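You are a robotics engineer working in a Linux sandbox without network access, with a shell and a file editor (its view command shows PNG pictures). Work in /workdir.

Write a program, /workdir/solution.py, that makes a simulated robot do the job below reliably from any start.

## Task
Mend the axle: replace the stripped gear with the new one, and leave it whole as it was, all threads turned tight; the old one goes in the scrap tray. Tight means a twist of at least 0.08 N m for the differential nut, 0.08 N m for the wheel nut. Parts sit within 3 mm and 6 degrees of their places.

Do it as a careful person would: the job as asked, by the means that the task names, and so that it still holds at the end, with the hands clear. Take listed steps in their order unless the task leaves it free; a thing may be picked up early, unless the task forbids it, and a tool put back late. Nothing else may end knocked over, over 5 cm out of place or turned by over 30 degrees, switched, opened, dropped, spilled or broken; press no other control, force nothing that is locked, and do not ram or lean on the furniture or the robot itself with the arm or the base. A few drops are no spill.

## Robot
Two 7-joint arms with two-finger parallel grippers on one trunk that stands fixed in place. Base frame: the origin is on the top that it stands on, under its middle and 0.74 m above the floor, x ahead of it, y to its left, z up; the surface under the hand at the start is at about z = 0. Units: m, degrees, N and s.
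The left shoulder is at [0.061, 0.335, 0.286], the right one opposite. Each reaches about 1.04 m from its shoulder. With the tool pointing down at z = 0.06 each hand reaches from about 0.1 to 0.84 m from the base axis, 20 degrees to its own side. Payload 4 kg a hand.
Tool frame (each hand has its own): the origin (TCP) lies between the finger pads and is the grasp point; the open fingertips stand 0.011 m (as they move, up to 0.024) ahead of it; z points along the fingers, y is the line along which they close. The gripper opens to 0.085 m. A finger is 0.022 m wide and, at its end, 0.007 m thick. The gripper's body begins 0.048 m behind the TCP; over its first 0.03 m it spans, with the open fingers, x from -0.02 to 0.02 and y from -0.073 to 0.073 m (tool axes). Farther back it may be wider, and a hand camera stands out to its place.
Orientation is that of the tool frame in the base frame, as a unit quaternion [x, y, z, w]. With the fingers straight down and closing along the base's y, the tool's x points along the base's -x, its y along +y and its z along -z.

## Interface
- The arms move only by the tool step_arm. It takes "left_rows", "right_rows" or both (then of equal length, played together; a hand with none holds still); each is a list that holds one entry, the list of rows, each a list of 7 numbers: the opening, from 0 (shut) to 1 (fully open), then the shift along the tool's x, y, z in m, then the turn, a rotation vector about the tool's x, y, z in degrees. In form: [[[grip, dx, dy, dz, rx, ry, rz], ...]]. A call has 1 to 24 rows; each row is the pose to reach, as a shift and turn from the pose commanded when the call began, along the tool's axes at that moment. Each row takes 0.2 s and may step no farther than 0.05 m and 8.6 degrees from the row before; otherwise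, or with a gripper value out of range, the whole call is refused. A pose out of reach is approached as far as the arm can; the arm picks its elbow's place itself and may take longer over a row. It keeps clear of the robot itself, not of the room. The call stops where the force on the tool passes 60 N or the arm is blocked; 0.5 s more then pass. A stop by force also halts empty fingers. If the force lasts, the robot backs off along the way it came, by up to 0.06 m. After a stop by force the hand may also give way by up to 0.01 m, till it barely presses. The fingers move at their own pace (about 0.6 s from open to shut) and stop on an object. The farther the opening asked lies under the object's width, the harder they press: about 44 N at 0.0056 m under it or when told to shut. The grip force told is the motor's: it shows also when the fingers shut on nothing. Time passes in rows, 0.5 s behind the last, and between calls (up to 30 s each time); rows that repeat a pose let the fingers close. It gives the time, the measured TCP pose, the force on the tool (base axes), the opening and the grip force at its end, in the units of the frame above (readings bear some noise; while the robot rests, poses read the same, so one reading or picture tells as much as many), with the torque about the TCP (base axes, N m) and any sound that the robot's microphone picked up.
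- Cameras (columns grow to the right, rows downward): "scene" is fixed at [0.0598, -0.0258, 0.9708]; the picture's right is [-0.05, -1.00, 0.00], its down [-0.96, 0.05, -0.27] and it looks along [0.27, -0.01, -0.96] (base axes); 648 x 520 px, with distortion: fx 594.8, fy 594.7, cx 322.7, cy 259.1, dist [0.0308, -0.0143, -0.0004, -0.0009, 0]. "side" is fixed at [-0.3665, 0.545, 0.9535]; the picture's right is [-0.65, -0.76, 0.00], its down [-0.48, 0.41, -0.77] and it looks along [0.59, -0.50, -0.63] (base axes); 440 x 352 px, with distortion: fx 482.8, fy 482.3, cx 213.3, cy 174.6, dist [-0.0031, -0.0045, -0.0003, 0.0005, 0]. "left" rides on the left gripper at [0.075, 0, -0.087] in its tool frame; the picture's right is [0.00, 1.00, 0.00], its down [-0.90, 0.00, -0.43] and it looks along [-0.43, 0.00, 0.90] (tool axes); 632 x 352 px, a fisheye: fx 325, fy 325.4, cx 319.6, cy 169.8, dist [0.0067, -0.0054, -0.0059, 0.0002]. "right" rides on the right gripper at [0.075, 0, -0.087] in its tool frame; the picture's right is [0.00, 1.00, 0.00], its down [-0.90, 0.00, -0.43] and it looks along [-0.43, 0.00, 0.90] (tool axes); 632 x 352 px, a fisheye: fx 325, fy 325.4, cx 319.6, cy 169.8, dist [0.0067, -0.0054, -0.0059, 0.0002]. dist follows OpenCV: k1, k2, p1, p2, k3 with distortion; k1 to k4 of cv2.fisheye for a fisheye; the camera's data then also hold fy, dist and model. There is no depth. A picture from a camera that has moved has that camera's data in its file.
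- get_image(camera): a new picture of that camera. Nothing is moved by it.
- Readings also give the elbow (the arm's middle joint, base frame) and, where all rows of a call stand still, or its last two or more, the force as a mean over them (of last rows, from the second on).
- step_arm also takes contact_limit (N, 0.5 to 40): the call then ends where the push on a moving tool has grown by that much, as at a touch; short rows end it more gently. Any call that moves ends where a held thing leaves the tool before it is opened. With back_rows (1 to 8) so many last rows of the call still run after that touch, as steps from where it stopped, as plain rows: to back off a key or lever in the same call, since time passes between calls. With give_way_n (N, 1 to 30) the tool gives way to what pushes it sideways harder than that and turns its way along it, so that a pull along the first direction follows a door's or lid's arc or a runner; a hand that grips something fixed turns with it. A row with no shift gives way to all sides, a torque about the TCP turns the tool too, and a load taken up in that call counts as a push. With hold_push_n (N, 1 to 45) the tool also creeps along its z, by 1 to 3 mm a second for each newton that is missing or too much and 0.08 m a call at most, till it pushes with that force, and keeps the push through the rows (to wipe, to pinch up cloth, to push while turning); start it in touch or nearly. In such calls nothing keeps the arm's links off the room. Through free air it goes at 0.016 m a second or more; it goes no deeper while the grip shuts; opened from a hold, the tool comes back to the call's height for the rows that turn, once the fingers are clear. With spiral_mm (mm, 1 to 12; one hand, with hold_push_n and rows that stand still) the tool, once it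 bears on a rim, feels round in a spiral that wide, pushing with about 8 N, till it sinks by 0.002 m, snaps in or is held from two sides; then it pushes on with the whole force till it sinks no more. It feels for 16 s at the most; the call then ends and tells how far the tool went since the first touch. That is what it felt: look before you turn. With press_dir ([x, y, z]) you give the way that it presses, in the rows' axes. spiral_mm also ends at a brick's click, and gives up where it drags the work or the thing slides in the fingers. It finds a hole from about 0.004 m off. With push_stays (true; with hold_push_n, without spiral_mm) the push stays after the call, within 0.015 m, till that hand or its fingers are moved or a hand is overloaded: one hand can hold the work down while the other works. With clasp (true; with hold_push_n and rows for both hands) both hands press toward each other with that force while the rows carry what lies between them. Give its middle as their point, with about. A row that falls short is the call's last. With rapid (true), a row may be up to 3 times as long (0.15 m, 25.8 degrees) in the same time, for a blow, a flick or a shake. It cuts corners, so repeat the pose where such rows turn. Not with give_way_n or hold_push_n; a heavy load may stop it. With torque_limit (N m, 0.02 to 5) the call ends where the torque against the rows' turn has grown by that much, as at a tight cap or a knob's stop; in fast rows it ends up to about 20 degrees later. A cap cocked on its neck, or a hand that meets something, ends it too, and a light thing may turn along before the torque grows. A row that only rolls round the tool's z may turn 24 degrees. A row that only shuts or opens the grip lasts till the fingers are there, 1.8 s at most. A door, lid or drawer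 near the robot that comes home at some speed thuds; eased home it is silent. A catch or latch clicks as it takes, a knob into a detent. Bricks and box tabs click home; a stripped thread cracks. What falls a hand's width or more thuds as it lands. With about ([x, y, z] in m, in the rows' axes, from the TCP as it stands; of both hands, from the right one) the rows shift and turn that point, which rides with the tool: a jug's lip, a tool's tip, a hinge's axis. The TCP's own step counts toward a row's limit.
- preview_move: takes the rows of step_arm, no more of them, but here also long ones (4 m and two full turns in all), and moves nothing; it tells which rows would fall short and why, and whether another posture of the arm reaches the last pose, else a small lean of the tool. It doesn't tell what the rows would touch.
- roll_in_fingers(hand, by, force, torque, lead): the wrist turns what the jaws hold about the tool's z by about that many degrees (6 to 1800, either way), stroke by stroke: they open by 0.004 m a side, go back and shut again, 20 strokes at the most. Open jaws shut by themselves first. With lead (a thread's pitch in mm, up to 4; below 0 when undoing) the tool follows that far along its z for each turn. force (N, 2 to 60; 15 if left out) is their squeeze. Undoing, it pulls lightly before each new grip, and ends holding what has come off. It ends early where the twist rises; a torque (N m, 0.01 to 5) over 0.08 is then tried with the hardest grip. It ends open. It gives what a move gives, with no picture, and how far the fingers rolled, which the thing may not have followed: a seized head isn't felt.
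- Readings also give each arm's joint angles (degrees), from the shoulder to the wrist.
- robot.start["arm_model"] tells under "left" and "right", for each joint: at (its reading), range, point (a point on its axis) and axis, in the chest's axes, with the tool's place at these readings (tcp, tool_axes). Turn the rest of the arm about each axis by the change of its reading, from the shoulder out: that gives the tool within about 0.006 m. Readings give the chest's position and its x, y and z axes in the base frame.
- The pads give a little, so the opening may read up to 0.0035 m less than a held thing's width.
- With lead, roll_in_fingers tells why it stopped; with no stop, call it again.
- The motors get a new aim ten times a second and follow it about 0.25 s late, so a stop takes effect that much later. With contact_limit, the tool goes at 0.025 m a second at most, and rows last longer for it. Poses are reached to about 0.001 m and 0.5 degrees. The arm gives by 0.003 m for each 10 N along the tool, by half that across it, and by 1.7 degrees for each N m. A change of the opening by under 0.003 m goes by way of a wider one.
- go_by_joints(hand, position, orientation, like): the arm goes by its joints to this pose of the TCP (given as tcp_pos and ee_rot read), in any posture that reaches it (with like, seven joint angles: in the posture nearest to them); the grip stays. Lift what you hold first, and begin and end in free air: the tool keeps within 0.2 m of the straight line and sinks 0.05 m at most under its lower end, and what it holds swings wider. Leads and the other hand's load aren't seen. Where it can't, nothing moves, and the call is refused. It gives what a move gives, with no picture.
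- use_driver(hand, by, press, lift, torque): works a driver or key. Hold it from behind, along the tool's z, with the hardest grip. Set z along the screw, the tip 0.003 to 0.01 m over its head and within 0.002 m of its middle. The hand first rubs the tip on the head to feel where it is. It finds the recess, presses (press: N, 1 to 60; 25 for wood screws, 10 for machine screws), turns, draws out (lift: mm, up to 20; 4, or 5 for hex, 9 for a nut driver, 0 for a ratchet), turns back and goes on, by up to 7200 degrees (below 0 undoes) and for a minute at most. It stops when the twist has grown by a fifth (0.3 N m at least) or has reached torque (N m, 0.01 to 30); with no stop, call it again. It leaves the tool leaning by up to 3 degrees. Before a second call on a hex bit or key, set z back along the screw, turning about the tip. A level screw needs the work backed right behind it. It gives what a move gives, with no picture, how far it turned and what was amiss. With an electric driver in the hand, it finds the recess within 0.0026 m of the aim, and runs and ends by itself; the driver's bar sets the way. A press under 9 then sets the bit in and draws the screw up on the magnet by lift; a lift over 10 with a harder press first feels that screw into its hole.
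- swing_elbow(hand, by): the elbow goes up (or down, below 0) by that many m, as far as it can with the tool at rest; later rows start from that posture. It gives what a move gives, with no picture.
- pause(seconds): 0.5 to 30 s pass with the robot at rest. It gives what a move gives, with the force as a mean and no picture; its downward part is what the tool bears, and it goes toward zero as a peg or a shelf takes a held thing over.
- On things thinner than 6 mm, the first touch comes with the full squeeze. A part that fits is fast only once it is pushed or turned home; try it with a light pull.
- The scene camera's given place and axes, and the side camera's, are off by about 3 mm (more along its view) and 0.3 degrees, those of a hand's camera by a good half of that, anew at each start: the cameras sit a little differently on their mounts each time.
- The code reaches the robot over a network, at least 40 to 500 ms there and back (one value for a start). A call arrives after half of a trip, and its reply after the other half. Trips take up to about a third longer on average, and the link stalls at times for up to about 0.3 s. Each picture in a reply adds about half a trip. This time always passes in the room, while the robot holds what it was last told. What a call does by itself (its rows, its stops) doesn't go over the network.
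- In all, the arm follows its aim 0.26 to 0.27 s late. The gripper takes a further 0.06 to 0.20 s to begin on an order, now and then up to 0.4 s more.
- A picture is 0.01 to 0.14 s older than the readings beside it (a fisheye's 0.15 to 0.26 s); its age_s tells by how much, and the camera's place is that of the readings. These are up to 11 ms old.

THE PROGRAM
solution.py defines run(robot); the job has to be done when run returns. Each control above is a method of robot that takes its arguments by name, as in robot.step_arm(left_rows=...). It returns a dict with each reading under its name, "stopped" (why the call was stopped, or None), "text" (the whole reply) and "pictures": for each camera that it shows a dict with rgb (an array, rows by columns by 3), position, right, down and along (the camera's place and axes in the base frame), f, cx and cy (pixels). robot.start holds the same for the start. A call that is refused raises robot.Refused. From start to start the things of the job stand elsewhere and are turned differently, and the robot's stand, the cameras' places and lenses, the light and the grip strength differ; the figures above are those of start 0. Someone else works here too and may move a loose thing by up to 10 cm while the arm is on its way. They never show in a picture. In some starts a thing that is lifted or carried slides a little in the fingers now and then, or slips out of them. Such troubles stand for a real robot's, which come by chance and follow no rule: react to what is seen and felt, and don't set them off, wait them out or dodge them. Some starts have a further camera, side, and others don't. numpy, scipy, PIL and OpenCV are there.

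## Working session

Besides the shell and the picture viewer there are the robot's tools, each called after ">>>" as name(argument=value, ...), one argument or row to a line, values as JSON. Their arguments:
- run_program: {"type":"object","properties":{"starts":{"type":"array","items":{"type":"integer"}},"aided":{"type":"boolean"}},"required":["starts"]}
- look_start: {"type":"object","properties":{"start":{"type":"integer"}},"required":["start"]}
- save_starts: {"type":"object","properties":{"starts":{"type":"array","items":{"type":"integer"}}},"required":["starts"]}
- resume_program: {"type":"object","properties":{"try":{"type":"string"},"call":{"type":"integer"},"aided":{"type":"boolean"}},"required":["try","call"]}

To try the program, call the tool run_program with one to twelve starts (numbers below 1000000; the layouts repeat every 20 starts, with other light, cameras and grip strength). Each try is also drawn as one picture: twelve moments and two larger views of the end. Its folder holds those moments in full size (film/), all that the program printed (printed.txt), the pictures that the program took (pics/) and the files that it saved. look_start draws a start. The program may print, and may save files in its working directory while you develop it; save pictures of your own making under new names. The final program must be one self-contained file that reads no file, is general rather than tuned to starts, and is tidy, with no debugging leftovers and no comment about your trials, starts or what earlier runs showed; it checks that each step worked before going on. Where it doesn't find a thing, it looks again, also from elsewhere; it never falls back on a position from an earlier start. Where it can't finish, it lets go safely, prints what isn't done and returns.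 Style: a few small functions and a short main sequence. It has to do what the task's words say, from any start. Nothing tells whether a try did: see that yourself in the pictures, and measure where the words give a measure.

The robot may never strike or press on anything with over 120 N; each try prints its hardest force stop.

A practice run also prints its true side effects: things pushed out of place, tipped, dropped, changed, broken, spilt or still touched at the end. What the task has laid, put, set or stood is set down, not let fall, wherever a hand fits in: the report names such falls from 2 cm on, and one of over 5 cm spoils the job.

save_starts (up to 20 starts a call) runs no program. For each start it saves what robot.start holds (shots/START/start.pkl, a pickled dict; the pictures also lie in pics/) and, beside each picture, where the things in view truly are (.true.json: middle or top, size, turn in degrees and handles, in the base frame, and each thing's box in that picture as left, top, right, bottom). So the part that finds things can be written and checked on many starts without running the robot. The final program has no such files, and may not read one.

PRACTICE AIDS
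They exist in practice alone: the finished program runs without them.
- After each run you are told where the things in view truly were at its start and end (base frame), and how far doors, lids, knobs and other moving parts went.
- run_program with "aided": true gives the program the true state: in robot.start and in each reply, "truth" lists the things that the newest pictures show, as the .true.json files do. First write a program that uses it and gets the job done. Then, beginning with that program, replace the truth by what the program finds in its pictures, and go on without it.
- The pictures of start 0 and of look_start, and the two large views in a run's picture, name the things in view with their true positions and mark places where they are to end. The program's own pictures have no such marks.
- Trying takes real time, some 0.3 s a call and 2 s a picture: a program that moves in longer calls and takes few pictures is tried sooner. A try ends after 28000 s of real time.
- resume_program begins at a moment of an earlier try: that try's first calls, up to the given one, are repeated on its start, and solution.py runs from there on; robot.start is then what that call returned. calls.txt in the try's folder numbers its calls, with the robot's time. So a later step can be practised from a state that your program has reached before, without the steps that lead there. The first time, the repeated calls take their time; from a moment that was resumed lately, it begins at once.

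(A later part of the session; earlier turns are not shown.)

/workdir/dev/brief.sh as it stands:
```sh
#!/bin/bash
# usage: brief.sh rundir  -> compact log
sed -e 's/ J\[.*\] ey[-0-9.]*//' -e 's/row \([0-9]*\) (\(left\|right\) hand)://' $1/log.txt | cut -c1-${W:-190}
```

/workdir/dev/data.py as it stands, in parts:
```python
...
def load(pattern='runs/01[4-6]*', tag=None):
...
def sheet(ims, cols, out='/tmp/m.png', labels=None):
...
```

```bash
cd /workdir; ls runs/017_start17 runs/017_start7 | head -40; cat runs/017_start7/printed.txt | head; cat solution.py | tail -120 | head -70; W=170 bash dev/brief.sh runs/016_start10 | head -120
```

```text
runs/017_start17:
calls.txt
film
film.png
log.txt
p003.pkl
p091.pkl
p108.pkl
p125.pkl
p142.pkl
p159.pkl
p176.pkl
p193.pkl
p210.pkl
p228.pkl
p238.pkl
p248.pkl
p258.pkl
p268.pkl
p278.pkl
p281.pkl
pics
printed.txt
solution.py

runs/017_start7:
calls.txt
film
film.png
log.txt
p003.pkl
p087.pkl
p104.pkl
p121.pkl
p138.pkl
p155.pkl
p172.pkl
p189.pkl
p206.pkl
p224.pkl
squeeze 24.7
again 25.5
shut 24.9
shut again 24.6
paused 24.7
shut from open 24.7
pause 0.5 [-0.01, 0.01, -0.04, -0.01, -0.03, 0.02, -0.03, 0.0] 0.02
pause 2 [0.0, 0.0, -0.01, -0.05, -0.03, -0.02, 0.0, -0.03] 0.017
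still rows [-0.03, 0.03, 0.0, -0.02, -0.01, 0.02, -0.05, -0.05] 0.028
undo curve
        hand.play([(nut.squeeze, (0, 0, 0), (0, 0, step))] * 3)
        twists.append(hand.twist)
        if len(twists) > 2 and np.mean(twists[-3:]) > 0.15:
            return True
    return np.mean(twists[-6:]) > 0.11


def run(robot):
    bench = Bench(robot)
    try:
        survey(bench)
        calibrate(bench.hand, bench.axle, 0.108)
        for part in reversed(STACK):
            take_off(bench, part)
            park(bench, part)
        take_off(bench, OLD_GEAR)
        scrap(bench)
        for part in [NEW_GEAR] + STACK:
            pick_up(bench, part)
            (screw_on if part.lead else put_on)(bench, part)
        bench.hand.go(SURVEY, down(180, 15))
        look(bench.hand, 'end')
        print('done')
    except (Stuck, Dropped) as why:
        print('not done:', repr(why))
        log('NOT DONE', repr(why))
        look(bench.hand, 'failed')
        bench.hand.go([*bench.hand.aim_pos[:2], 0.25])
        look(bench.hand, 'failed')
        bench.hand.repose(SURVEY, down(180, 15))
        look(bench.hand, 'failed')

def run(robot):
    bench = Bench(robot); survey(bench); H = bench.hand; nut = WHEEL_NUT
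    place = np.array([*bench.axle, nut.seat])
    travel(H, place, H.free_yaw(place) + 100, nut.open)
    grip(H, nut, place); H.load = None
    def pause(s):
        H.read(robot.pause(seconds=s)); return H.twist
    def gf(): return H.reply['left_gripper_force']
    print('squeeze', gf()); H.set_gap(nut.squeeze); print('again', gf()); H.set_gap(0); print('shut', gf()); H.set_gap(0); print('shut again', gf())
    pause(2); print('paused', gf())
    H.set_gap(nut.open); H.set_gap(0); print('shut from open', gf())
    for s in (0.5, 2):
        v = [pause(s) for _ in range(8)]; print('pause', s, v, round(np.std(v), 3))
    v = []
    for _ in range(8):
        H.play([(0, (0, 0, 0), (0, 0, 0))] * 6); v.append(H.twist)
    print('still rows', v, round(np.std(v), 3))
    print('undo curve')
    v = []
    for k in range(8):
        H.play([(0, (0, 0, 0), (0, 0, -2.5))] * 2); v.append((round(yaw_of(H.rot), 1), round(np.mean([H.twist] + [pause(0.5) for _ in range(3)]), 2), gf()))
    print(v); print(_true(robot, 'wheel nut'))
    print('do curve')
    v = []
    for k in range(34):
        H.play([(0, (0, 0, 0), (0, 0, 2.5))] * 2); v.append((round(yaw_of(H.rot), 1), round(np.mean([H.twist] + [pause(0.5) for _ in range(3)]), 2), gf()))
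        if k % 4 == 3: H.picture(); v.append(_true(robot, 'wheel nut')['yaw'])
    print(v)
    for lim in (0.08, 0.10, 0.12, 0.14, 0.16, 0.2):
        out = []
        for k in range(3):
            regrip(bench, H, nut, nut.seat, 60 + 10 * k)
            H.set_gap(0)
            a = turn(H, nut, 44, 0, pace=2, torque_limit=lim)
            out.append((round(a), bool(H.stopped), H.twist, gf()))
        H.picture()
        print('limit', lim, out, _true(robot, 'wheel nut')['yaw'])
    H.set_gap(nut.open)
  1 t8 survey/repose R [ 300.2 -320.   419.6] yaw180 tl[ 0.1 -0. ] F[0.4, -0.3, -1.1] Mz0.02 g85.4/0  
  2 t20 survey/repose L [280.6  80.1 300.3] yaw180 tl[14.9  0.1] F[0.4, 0.4, 0.2] Mz0.0 g85.2/0  
  3 t20 survey/look/picture PIC left survey
        T new gear [0.298, 0.155, 0.019] yaw -90.0 tilt 0 [0.015, 0.023]
        T foam wheel [0.283, -0.01, 0.086] yaw -90.0 tilt 0 [0.064, 0.108]
        T wheel nut [0.283, -0.01, 0.115] yaw -90.0 tilt 0 [0.109, 0.121]
        T stripped gear [0.283, -0.01, 0.056] yaw -90.0 tilt 0 [0.052, 0.06]
        T scrap tray [0.405, -0.161, 0.013] yaw -83.0 tilt 0 [0.002, 0.024]
  4 t22 calibrate/go L [282.1 -10.5 237.4] yaw-147 tl[-0.1  0.1] F[0.1, -0.3, 0.3] Mz-0.01 g78.4/0  
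  5 t22 calibrate/look/picture PIC left calib
  6 t24 calibrate/go L [282.4 -10.9 161.8] yaw-147 tl[-0.1 -0. ] F[-0.4, 0.2, 0.2] Mz-0.01 g78.4/0  
  7 t24 calibrate/look/picture PIC left calib
  8 t29 calibrate/go L [282.8 -11.2 162.7] yaw33 tl[-0.2 -0.4] F[-0.4, 0.1, -0.4] Mz-0.02 g78.4/0  
  9 t30 calibrate/go L [282.5 -10.  163.1] yaw33 tl[ 0.2 -0.2] F[-0.3, -0.4, 0.1] Mz-0.02 g78.4/0  
 10 t30 calibrate/look/picture PIC left calib
 11 t32 calibrate/go L [284.   -7.2 242.5] yaw33 tl[0. 0.] F[0.1, 0.2, 0.2] Mz0.0 g78.4/0  
 12 t32 calibrate/look/picture PIC left calib
 13 t34 take_off/travel/go L [283.1  -8.9 239.1] yaw-33 tl[-0.  -0.1] F[-0.7, 0.0, 0.2] Mz-0.01 g78.4/0  
 14 t36 take_off/travel/go L [283.8 -12.3 166.3] yaw-33 tl[ 0.1 -0.1] F[0.3, 0.0, -0.5] Mz-0.01 g38.4/0  
 15 t36 take_off/look/picture PIC left axle wheel nut
 16 t38 take_off/grip/reach/go L [284.2 -12.5 144.2] yaw-33 tl[ 0.1 -0. ] F[0.0, 0.1, -0.3] Mz0.01 g38.4/0  
 17 t39 take_off/grip/reach/go L [283.2  -9.6 146.7] yaw-33 tl[ 0.2 -0.2] F[-0.3, -0.2, -0.4] Mz0.0 g38.4/0  
 18 t40 take_off/grip/go L [282.5  -8.6 135.8] yaw-33 tl[ 0.1 -0. ] F[0.2, -0.7, -0.8] Mz0.0 g38.4/0  
 19 t42 take_off/grip/reach/go L [282.7  -8.8 135.8] yaw-33 tl[ 0.1 -0.1] F[-0.1, -0.7, 0.2] Mz0.04 g38.4/0  
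 20 t43 take_off/grip/reach/go L [282.7  -8.8 135.7] yaw-33 tl[ 0.1 -0.1] F[0.3, 0.7, -0.6] Mz-0.03 g38.4/0  
 21 t44 take_off/grip/reach/go L [281.9  -9.3 135.6] yaw-33 tl[ 0.1 -0.1] F[-0.7, 0.8, -0.6] Mz0.01 g38.4/0  
 22 t45 take_off/grip/reach/go L [283.2 -10.  134.6] yaw-33 tl[ 0.1 -0.1] F[-0.6, -0.8, -0.6] Mz0.01 g38.4/0  
 23 t46 take_off/grip/reach/go L [283.1  -9.6 135.8] yaw-33 tl[ 0.1 -0.1] F[0.0, -0.9, -0.1] Mz-0.01 g38.4/0  
 24 t48 take_off/grip/set_gap L [283.  -10.1 135.7] yaw-33 tl[-0.2  0.3] F[-0.1, 0.4, 0.1] Mz0.09 g19.3/27  
 25 t54 take_off/unscrew/turn L [282.8  -9.6 135.5] yaw-81 tl[0.1 0.1] F[1.0, 5.3, -8.4] Mz0.01 g19.8/27  
 26 t60 take_off/unscrew/regrip L [282.7 -11.  136.2] yaw-33 tl[-0.2  0.1] F[0.1, -0.6, 0.2] Mz0.01 g37.5/0  
 27 t66 take_off/unscrew/turn L [282.9  -9.9 137. ] yaw-81 tl[0.2 0.1] F[4.3, 2.5, -9.0] Mz0.02 g18.9/27  
 28 t72 take_off/unscrew/regrip L [282.8  -9.6 136.5] yaw-33 tl[-0.1 -0.1] F[0.0, 0.2, 0.4] Mz-0.01 g37.3/0  
 29 t79 take_off/unscrew/turn L [282.9  -9.6 137.5] yaw-81 tl[0.1 0.1] F[4.0, 2.6, -9.4] Mz-0.06 g19.8/27  
 30 t84 take_off/unscrew/regrip L [283.8 -10.5 137.1] yaw-33 tl[0.1 0.2] F[0.5, 0.3, -0.4] Mz0.02 g37.5/0  
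 31 t91 take_off/unscrew/turn L [282.8 -10.2 138. ] yaw-81 tl[ 0.3 -0.1] F[5.3, 0.4, -9.4] Mz-0.02 g19.5/26  
 32 t96 take_off/unscrew/regrip L [282.  -10.6 139.1] yaw-33 tl[0.1 0.1] F[-0.5, 0.2, -0.1] Mz0.0 g37.5/0  
 33 t102 take_off/unscrew/turn L [282.8  -8.9 139.2] yaw-81 tl[0.1 0.2] F[2.7, 4.4, -8.2] Mz0.02 g19.8/27  
 34 t108 take_off/unscrew/regrip L [281.9  -8.7 138.6] yaw-33 tl[-0.1 -0.1] F[0.9, 0.1, -0.7] Mz0.01 g37.6/0  
 35 t114 take_off/unscrew/turn L [282.7  -8.7 140.2] yaw-81 tl[0.2 0. ] F[0.5, 5.2, -10.2] Mz-0.04 g19.3/27  
 36 t120 take_off/unscrew/regrip L [283.1  -9.9 139.9] yaw-33 tl[0.1 0.1] F[-0.5, 1.1, -0.1] Mz0.0 g37.7/0  
 37 t127 take_off/unscrew/turn L [283.7 -10.3 143.2] yaw-81 tl[-0.   0.2] F[0.3, 0.3, 0.2] Mz0.0 g19.4/27  
 38 t128 take_off/unscrew/lift_off/go L [282.1 -10.4 146.8] yaw-81 tl[-0.   0.2] F[-0.7, 0.5, 0.1] Mz0.02 g19.4/26  
 39 t129 take_off/unscrew/lift_off/go L [281.6 -11.6 167.1] yaw-81 tl[-0.2  0.1] F[-0.2, 0.9, -0.2] Mz0.02 g19.4/27  
 40 t132 park/travel/go L [282.  -11.  168.3] yaw-180 tl[-0.   0.1] F[0.2, 0.4, 0.2] Mz0.04 g19.4/27  
 41 t134 park/travel/go L [378.  -10.2 166.7] yaw-180 tl[-0.   0.1] F[-1.8, 0.3, -0.1] Mz0.01 g19.4/27  
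 42 t134 park/look/picture PIC left held wheel nut
        T wheel nut [0.378, -0.01, 0.146] yaw -170.0 tilt 0 [0.14, 0.152]
        HELD wheel nut [ 0.  -0.2 -0.2] tilt 0
 43 t136 park/set_down/go L [378.1  -8.9  43.7] yaw-180 tl[-0.   0.1] F[-0.2, 0.0, 0.2] Mz0.0 g19.4/27  
 44 t139 park/set_down/go L [378.4  -8.9  29. ] yaw-180 tl[-0.   0.1] F[-0.2, 0.1, -0.2] Mz0.0 g19.4/27  TOUCH 
 45 t140 park/set_down/let_go/set_gap L [377.9  -9.5  28.8] yaw-180 tl[-0.   0.1] F[0.3, -0.1, 0.1] Mz-0.03 g37.6/0  
 46 t142 park/set_down/go L [378.7  -8.9  73.2] yaw-180 tl[-0.   0.1] F[0.9, 0.4, -0.1] Mz0.02 g37.6/0  
 47 t142 park/set_down/look/picture PIC left set wheel nut
        T wheel nut [0.379, -0.009, 0.008] yaw -170.0 tilt 0 [0.002, 0.014]
 48 t144 take_off/travel/go L [378.7  -7.8 166.8] yaw-180 tl[-0.   0.1] F[-0.2, 0.2, -0.3] Mz-0.01 g37.6/0  
 49 t146 take_off/travel/go L [283.   -8.6 169.5] yaw180 tl[ 0.1 -0. ] F[-0.2, 0.0, -0.3] Mz-0.01 g72.8/0  
 50 t146 take_off/look/picture PIC left axle foam wheel
 51 t148 take_off/grip/reach/go L [284.2 -12.7 127.3] yaw180 tl[0.  0.1] F[-0.6, 0.6, -0.1] Mz0.04 g72.4/0  
 52 t149 take_off/grip/reach/go L [283.5 -10.7 127. ] yaw180 tl[ 0.1 -0. ] F[-0.1, 0.2, -0.1] Mz0.02 g72.7/0  
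 53 t151 take_off/grip/go L [282.5  -8.8  97.4] yaw180 tl[ 0.1 -0. ] F[0.0, -0.7, -0.4] Mz0.02 g72.2/0  
 54 t152 take_off/grip/reach/go L [282.5  -8.8  97.7] yaw180 tl[ 0.1 -0. ] F[1.1, 0.2, -0.2] Mz-0.03 g72.2/0  
 55 t153 take_off/grip/reach/go L [282.7  -9.6  98.4] yaw180 tl[ 0.1 -0. ] F[-0.5, -0.5, -0.3] Mz0.04 g72.7/0  
 56 t155 take_off/grip/set_gap L [282.8  -9.7  98.6] yaw180 tl[ 0.1 -0. ] F[0.4, -0.5, -0.7] Mz0.0 g54.4/27  
 57 t157 take_off/lift_off/go L [282.8  -9.4 101.7] yaw180 tl[ 0.1 -0. ] F[0.0, 0.1, -0.5] Mz0.02 g54.4/26  
 58 t159 take_off/lift_off/go L [282.8 -10.2 167.3] yaw180 tl[ 0.1 -0. ] F[-0.8, -0.4, 0.0] Mz-0.03 g54.4/27  
 59 t161 park/travel/go L [375.3  73.6 167.4] yaw-180 tl[ 0.1 -0.1] F[0.3, 0.3, -0.4] Mz-0.03 g54.4/26  
 60 t161 park/look/picture PIC left held foam wheel
        T foam wheel [0.375, 0.074, 0.154] yaw -90.0 tilt 0 [0.132, 0.177]
        HELD foam wheel [-0.3 -0.4  1.3] tilt 0
 61 t163 park/set_down/go L [377.6  77.6  44. ] yaw-180 tl[ 0.  -0.1] F[0.3, -0.2, -0.3] Mz0.04 g54.4/26  
 62 t166 park/set_down/go L [378.7  75.9  36.8] yaw-180 tl[0. 0.] F[0.0, 0.5, -0.3] Mz-0.01 g54.4/27  
 63 t167 park/set_down/let_go/set_gap L [378.9  75.7  37. ] yaw-180 tl[ 0.  -0.1] F[-0.4, -0.2, -1.2] Mz-0.01 g72.2/0  
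 64 t169 park/set_down/go L [380.6  75.7  89.2] yaw-180 tl[ 0.1 -0.1] F[0.4, 0.0, 0.2] Mz0.01 g72.2/0  
 65 t169 park/set_down/look/picture PIC left set foam wheel
        T differential hub [0.283, -0.01, 0.068] yaw -90.0 tilt 0 [0.06, 0.076]
        T foam wheel [0.379, 0.076, 0.024] yaw -90.0 tilt 0 [0.002, 0.046]
        T differential nut [0.283, -0.01, 0.098] yaw -90.0 tilt 0 [0.094, 0.103]
 66 t171 take_off/travel/go L [376.9  74.3 167.4] yaw-180 tl[ 0.1 -0.1] F[0.5, 0.3, -0.7] Mz-0.03 g72.2/0  
 67 t174 take_off/travel/go L [379.2  74.  167.7] yaw-33 tl[-0.1 -0.2] F[-0.1, 0.0, 0.2] Mz0.0 g72.2/0  
 68 t176 take_off/travel/go L [281.   -8.9 169.8] yaw-33 tl[ 0.1 -0.1] F[0.5, -0.7, 0.3] Mz0.0 g38.3/0  
 69 t176 take_off/look/picture PIC left axle differential nut
        T thrust bearing [0.283, -0.01, 0.079] yaw -90.0 tilt 0 [0.076, 0.082]
        T differential spring [0.283, -0.01, 0.088] yaw -90.0 tilt 0 [0.082, 0.093]
 70 t178 take_off/grip/reach/go L [280.5 -10.  129.2] yaw-33 tl[-0.  -0.1] F[-0.6, 0.5, 0.5] Mz0.0 g38.3/0  
 71 t179 take_off/grip/reach/go L [282.7 -10.7 129.4] yaw-33 tl[-0.1 -0.1] F[-1.1, -0.3, 0.0] Mz-0.01 g38.3/0  
 72 t181 take_off/grip/go L [283.5 -10.4 120.4] yaw-33 tl[-0.1 -0.1] F[-0.3, 0.5, 0.5] Mz-0.01 g38.3/0  
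 73 t182 take_off/grip/reach/go L [284.2  -9.9 120.2] yaw-33 tl[-0.1 -0.1] F[0.2, 0.7, 0.2] Mz0.02 g38.3/0  
 74 t183 take_off/grip/reach/go L [284.3  -9.8 121.3] yaw-33 tl[-0.1 -0.1] F[0.8, -0.6, 0.8] Mz0.01 g38.3/0  
 75 t184 take_off/grip/reach/go L [284.   -9.9 120.4] yaw-33 tl[-0.1 -0.1] F[1.0, -0.1, -0.4] Mz0.03 g38.3/0  
 76 t185 take_off/grip/reach/go L [284.1  -9.9 120.5] yaw-33 tl[-0.1 -0.1] F[0.3, -0.7, 0.2] Mz-0.01 g38.3/0  
 77 t186 take_off/grip/reach/go L [283.4 -10.5 119.4] yaw-33 tl[-0.1 -0.1] F[-0.7, 0.2, -0.3] Mz-0.01 g38.3/0  
 78 t188 take_off/grip/set_gap L [283.4 -10.3 119.4] yaw-33 tl[-0.1 -0.1] F[0.4, 0.6, -0.1] Mz0.03 g19.6/27  
 79 t194 take_off/unscrew/turn L [283.   -9.9 120.2] yaw-81 tl[0.2 0. ] F[1.5, -0.5, -10.0] Mz0.04 g19.6/26  
 80 t200 take_off/unscrew/regrip L [283.1  -9.6 122.1] yaw-33 tl[ 0.2 -0.2] F[-0.2, -0.1, -0.5] Mz-0.01 g37.6/0  
 81 t206 take_off/unscrew/turn L [283.1 -10.2 123.2] yaw-81 tl[-0.   0.2] F[-0.8, 2.1, -5.8] Mz-0.03 g19.3/27  
 82 t212 take_off/unscrew/regrip L [284.2 -10.2 122.8] yaw-33 tl[0.  0.1] F[0.4, 1.0, 0.1] Mz0.0 g37.6/0  
 83 t218 take_off/unscrew/turn L [283.1 -10.6 123.8] yaw-81 tl[ 0.3 -0.4] F[-0.8, -3.5, -8.2] Mz0.01 g19.5/27  
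 84 t225 take_off/unscrew/regrip L [282.6 -10.1 123.9] yaw-33 tl[-0.2 -0.2] F[-0.2, 0.6, -1.2] Mz0.02 g37.6/0  
 85 t231 take_off/unscrew/turn L [282.9  -9.7 125.2] yaw-81 tl[-0.   0.3] F[1.8, 2.3, -8.1] Mz0.01 g19.6/27  
 86 t237 take_off/unscrew/regrip L [282.9 -10.4 124.8] yaw-33 tl[ 0.2 -0.1] F[0.9, -0.1, -0.3] Mz0.03 g37.3/0  
 87 t243 take_off/unscrew/turn L [282.9  -9.8 125.8] yaw-81 tl[0.3 0. ] F[2.5, -2.9, -8.5] Mz0.0 g19.7/27  
 88 t249 take_off/unscrew/regrip L [282.6 -10.3 125.6] yaw-33 tl[ 0.2 -0.2] F[-0.8, 0.0, 0.2] Mz-0.01 g37.5/0  
 89 t255 take_off/unscrew/turn L [282.9  -9.7 126.8] yaw-81 tl[-0.1  0.2] F[-2.2, 1.3, -11.2] Mz0.0 g19.7/27  
 90 t261 take_off/unscrew/regrip L [284.3  -9.7 127.9] yaw-33 tl[-0.1  0.1] F[0.0, 0.0, 0.6] Mz-0.03 g37.4/0  
 91 t267 take_off/unscrew/turn L [283.4  -9.9 131.7] yaw-81 tl[0. 0.] F[0.3, 0.0, -1.1] Mz-0.04 g19.6/26  
 92 t268 take_off/unscrew/lift_off/go L [282.7 -10.4 136. ] yaw-81 tl[0. 0.] F[0.9, 0.1, -0.3] Mz0.01 g19.6/27  
 93 t270 take_off/unscrew/lift_off/go L [283.7 -10.  168.4] yaw-81 tl[-0.   0.2] F[0.6, 0.3, 0.1] Mz0.02 g19.6/26  
 94 t272 park/travel/go L [284.8 -10.1 167.7] yaw-180 tl[0.1 0. ] F[-0.4, -0.1, -0.5] Mz-0.01 g19.6/27  
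 95 t274 park/travel/go L [377.6 -59.9 167.2] yaw-180 tl[0.1 0. ] F[0.3, 0.6, 2.2] Mz0.0 g19.6/27  
 96 t274 park/look/picture PIC left held differential nut
        T differential nut [0.378, -0.06, 0.144] yaw -171.0 tilt 1 [0.14, 0.149]
        HELD differential nut [0.4 0.1 1.3] tilt 1
 97 t276 park/set_down/go L [375.1 -58.3  40. ] yaw-180 tl[0.1 0. ] F[-0.4, 0.3, -0.7] Mz0.01 g19.6/27  
 98 t279 park/set_down/go L [379.7 -61.2  29.5] yaw-180 tl[0.1 0. ] F[-0.1, 0.1, 0.0] Mz0.02 g19.6/27  TOUCH 
 99 t280 park/set_down/let_go/set_gap L [379.6 -61.2  29.5] yaw-180 tl[0.1 0. ] F[0.7, 0.2, -0.1] Mz0.02 g37.5/0  
100 t282 park/set_down/go L [379.5 -60.7  73.8] yaw180 tl[0.1 0. ] F[0.3, -0.6, 0.5] Mz0.03 g37.5/0  
101 t282 park/set_down/look/picture PIC left set differential nut
        T differential nut [0.38, -0.061, 0.007] yaw -171.0 tilt 0 [0.002, 0.011]
102 t284 take_off/travel/go L [380.2 -60.6 169.8] yaw-180 tl[ 0.1 -0.1] F[0.4, 0.6, -0.5] Mz0.01 g37.5/0  
```

```bash
cd /workdir/dev; python -c "
from data import *
ps=[p for p in load('runs/016_start10')]
print([(p['id'],p['tag']) for p in ps])
sel=ps[:16]
sheet([p['pic']['rgb'] for p in sel][:12],3,'/tmp/m.png',[p['tag'] for p in sel][:12])
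"
```

```text
[('10:003', 'survey'), ('10:005', 'calib'), ('10:007', 'calib'), ('10:010', 'calib'), ('10:012', 'calib'), ('10:015', 'axle wheel nut'), ('10:042', 'held wheel nut'), ('10:047', 'set wheel nut'), ('10:050', 'axle foam wheel'), ('10:060', 'held foam wheel'), ('10:065', 'set foam wheel'), ('10:069', 'axle differential nut'), ('10:096', 'held differential nut'), ('10:101', 'set differential nut'), ('10:104', 'axle differential spring'), ('10:118', 'held differential spring'), ('10:123', 'set differential spring'), ('10:126', 'axle thrust bearing'), ('10:139', 'held thrust bearing'), ('10:144', 'set thrust bearing'), ('10:147', 'axle differential hub'), ('10:160', 'held differential hub'), ('10:165', 'set differential hub'), ('10:168', 'axle stripped gear'), ('10:177', 'tray'), ('10:182', 'set stripped gear'), ('10:185', 'far new gear'), ('10:187', 'near new gear'), ('10:200', 'held new gear'), ('10:209', 'on new gear'), ('10:211', 'far differential hub'), ('10:213', 'near differential hub'), ('10:223', 'held differential hub'), ('10:228', 'on differential hub'), ('10:230', 'far thrust bearing'), ('10:232', 'near thrust bearing'), ('10:242', 'held thrust bearing'), ('10:249', 'on thrust bearing'), ('10:251', 'far differential spring'), ('10:253', 'near differential spring'), ('10:262', 'held differential spring'), ('10:270', 'on differential spring'), ('10:272', 'far differential nut'), ('10:274', 'near differential nut'), ('10:286', 'held differential nut'), ('10:434', 'failed'), ('10:436', 'failed'), ('10:438', 'failed')]
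```

View /tmp/m.png

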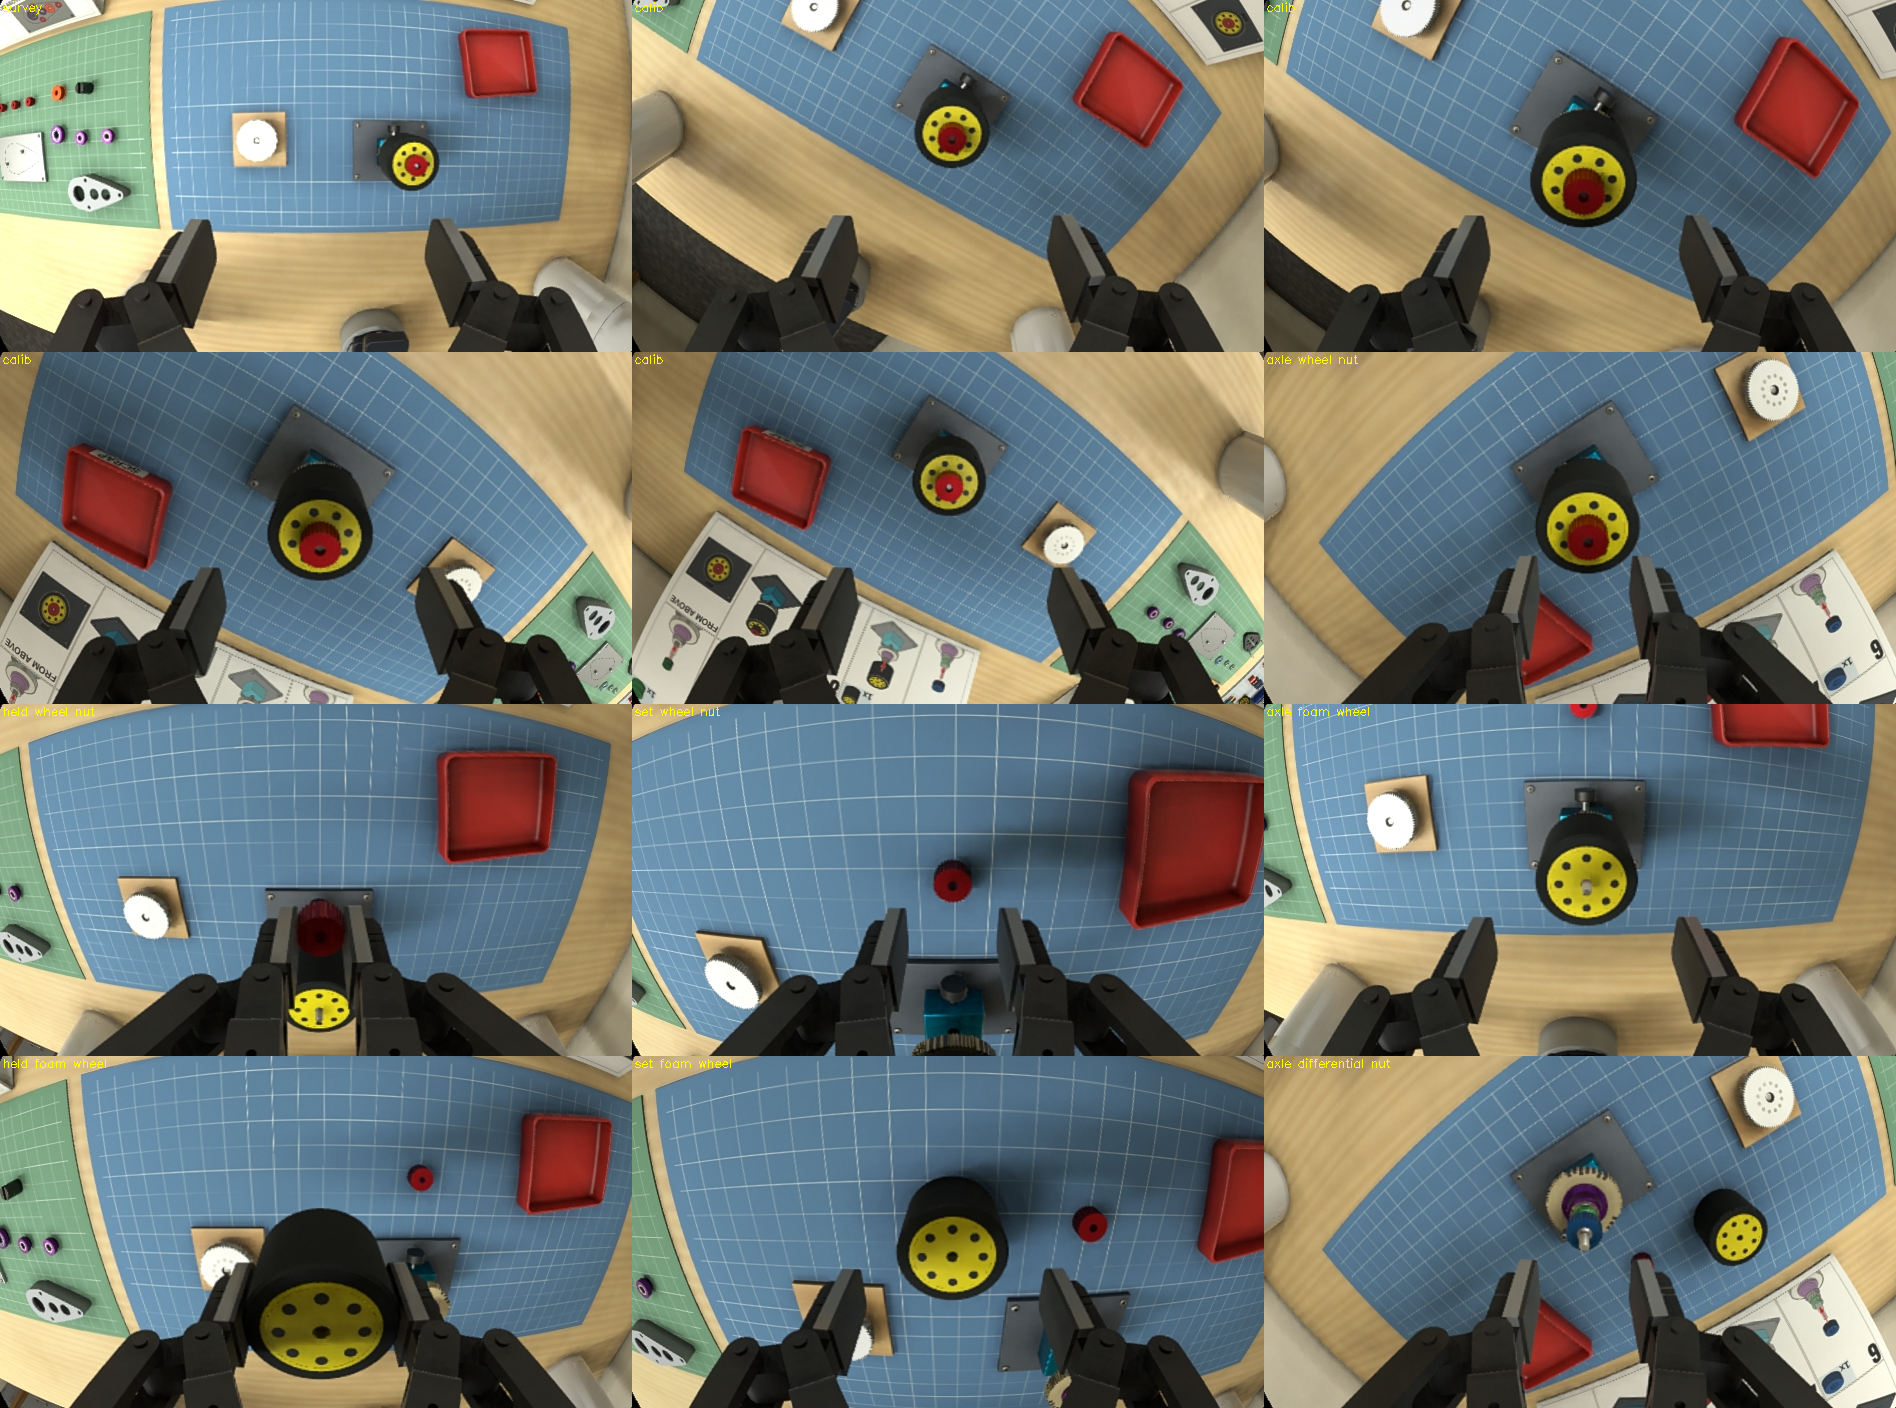

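```bash
cd /workdir/dev; python -c "
from data import *
ps=[p for p in load('runs/016_start11')]
sel=ps[12:]
print(len(sel))
sheet([p['pic']['rgb'][20:,120:520] for p in sel][:20],5,'/tmp/m.png',[p['tag'] for p in sel][:20])
sheet([p['pic']['rgb'][20:,120:520] for p in sel][20:],5,'/tmp/m2.png',[p['tag'] for p in sel][20:])
"
```

```text
45
```

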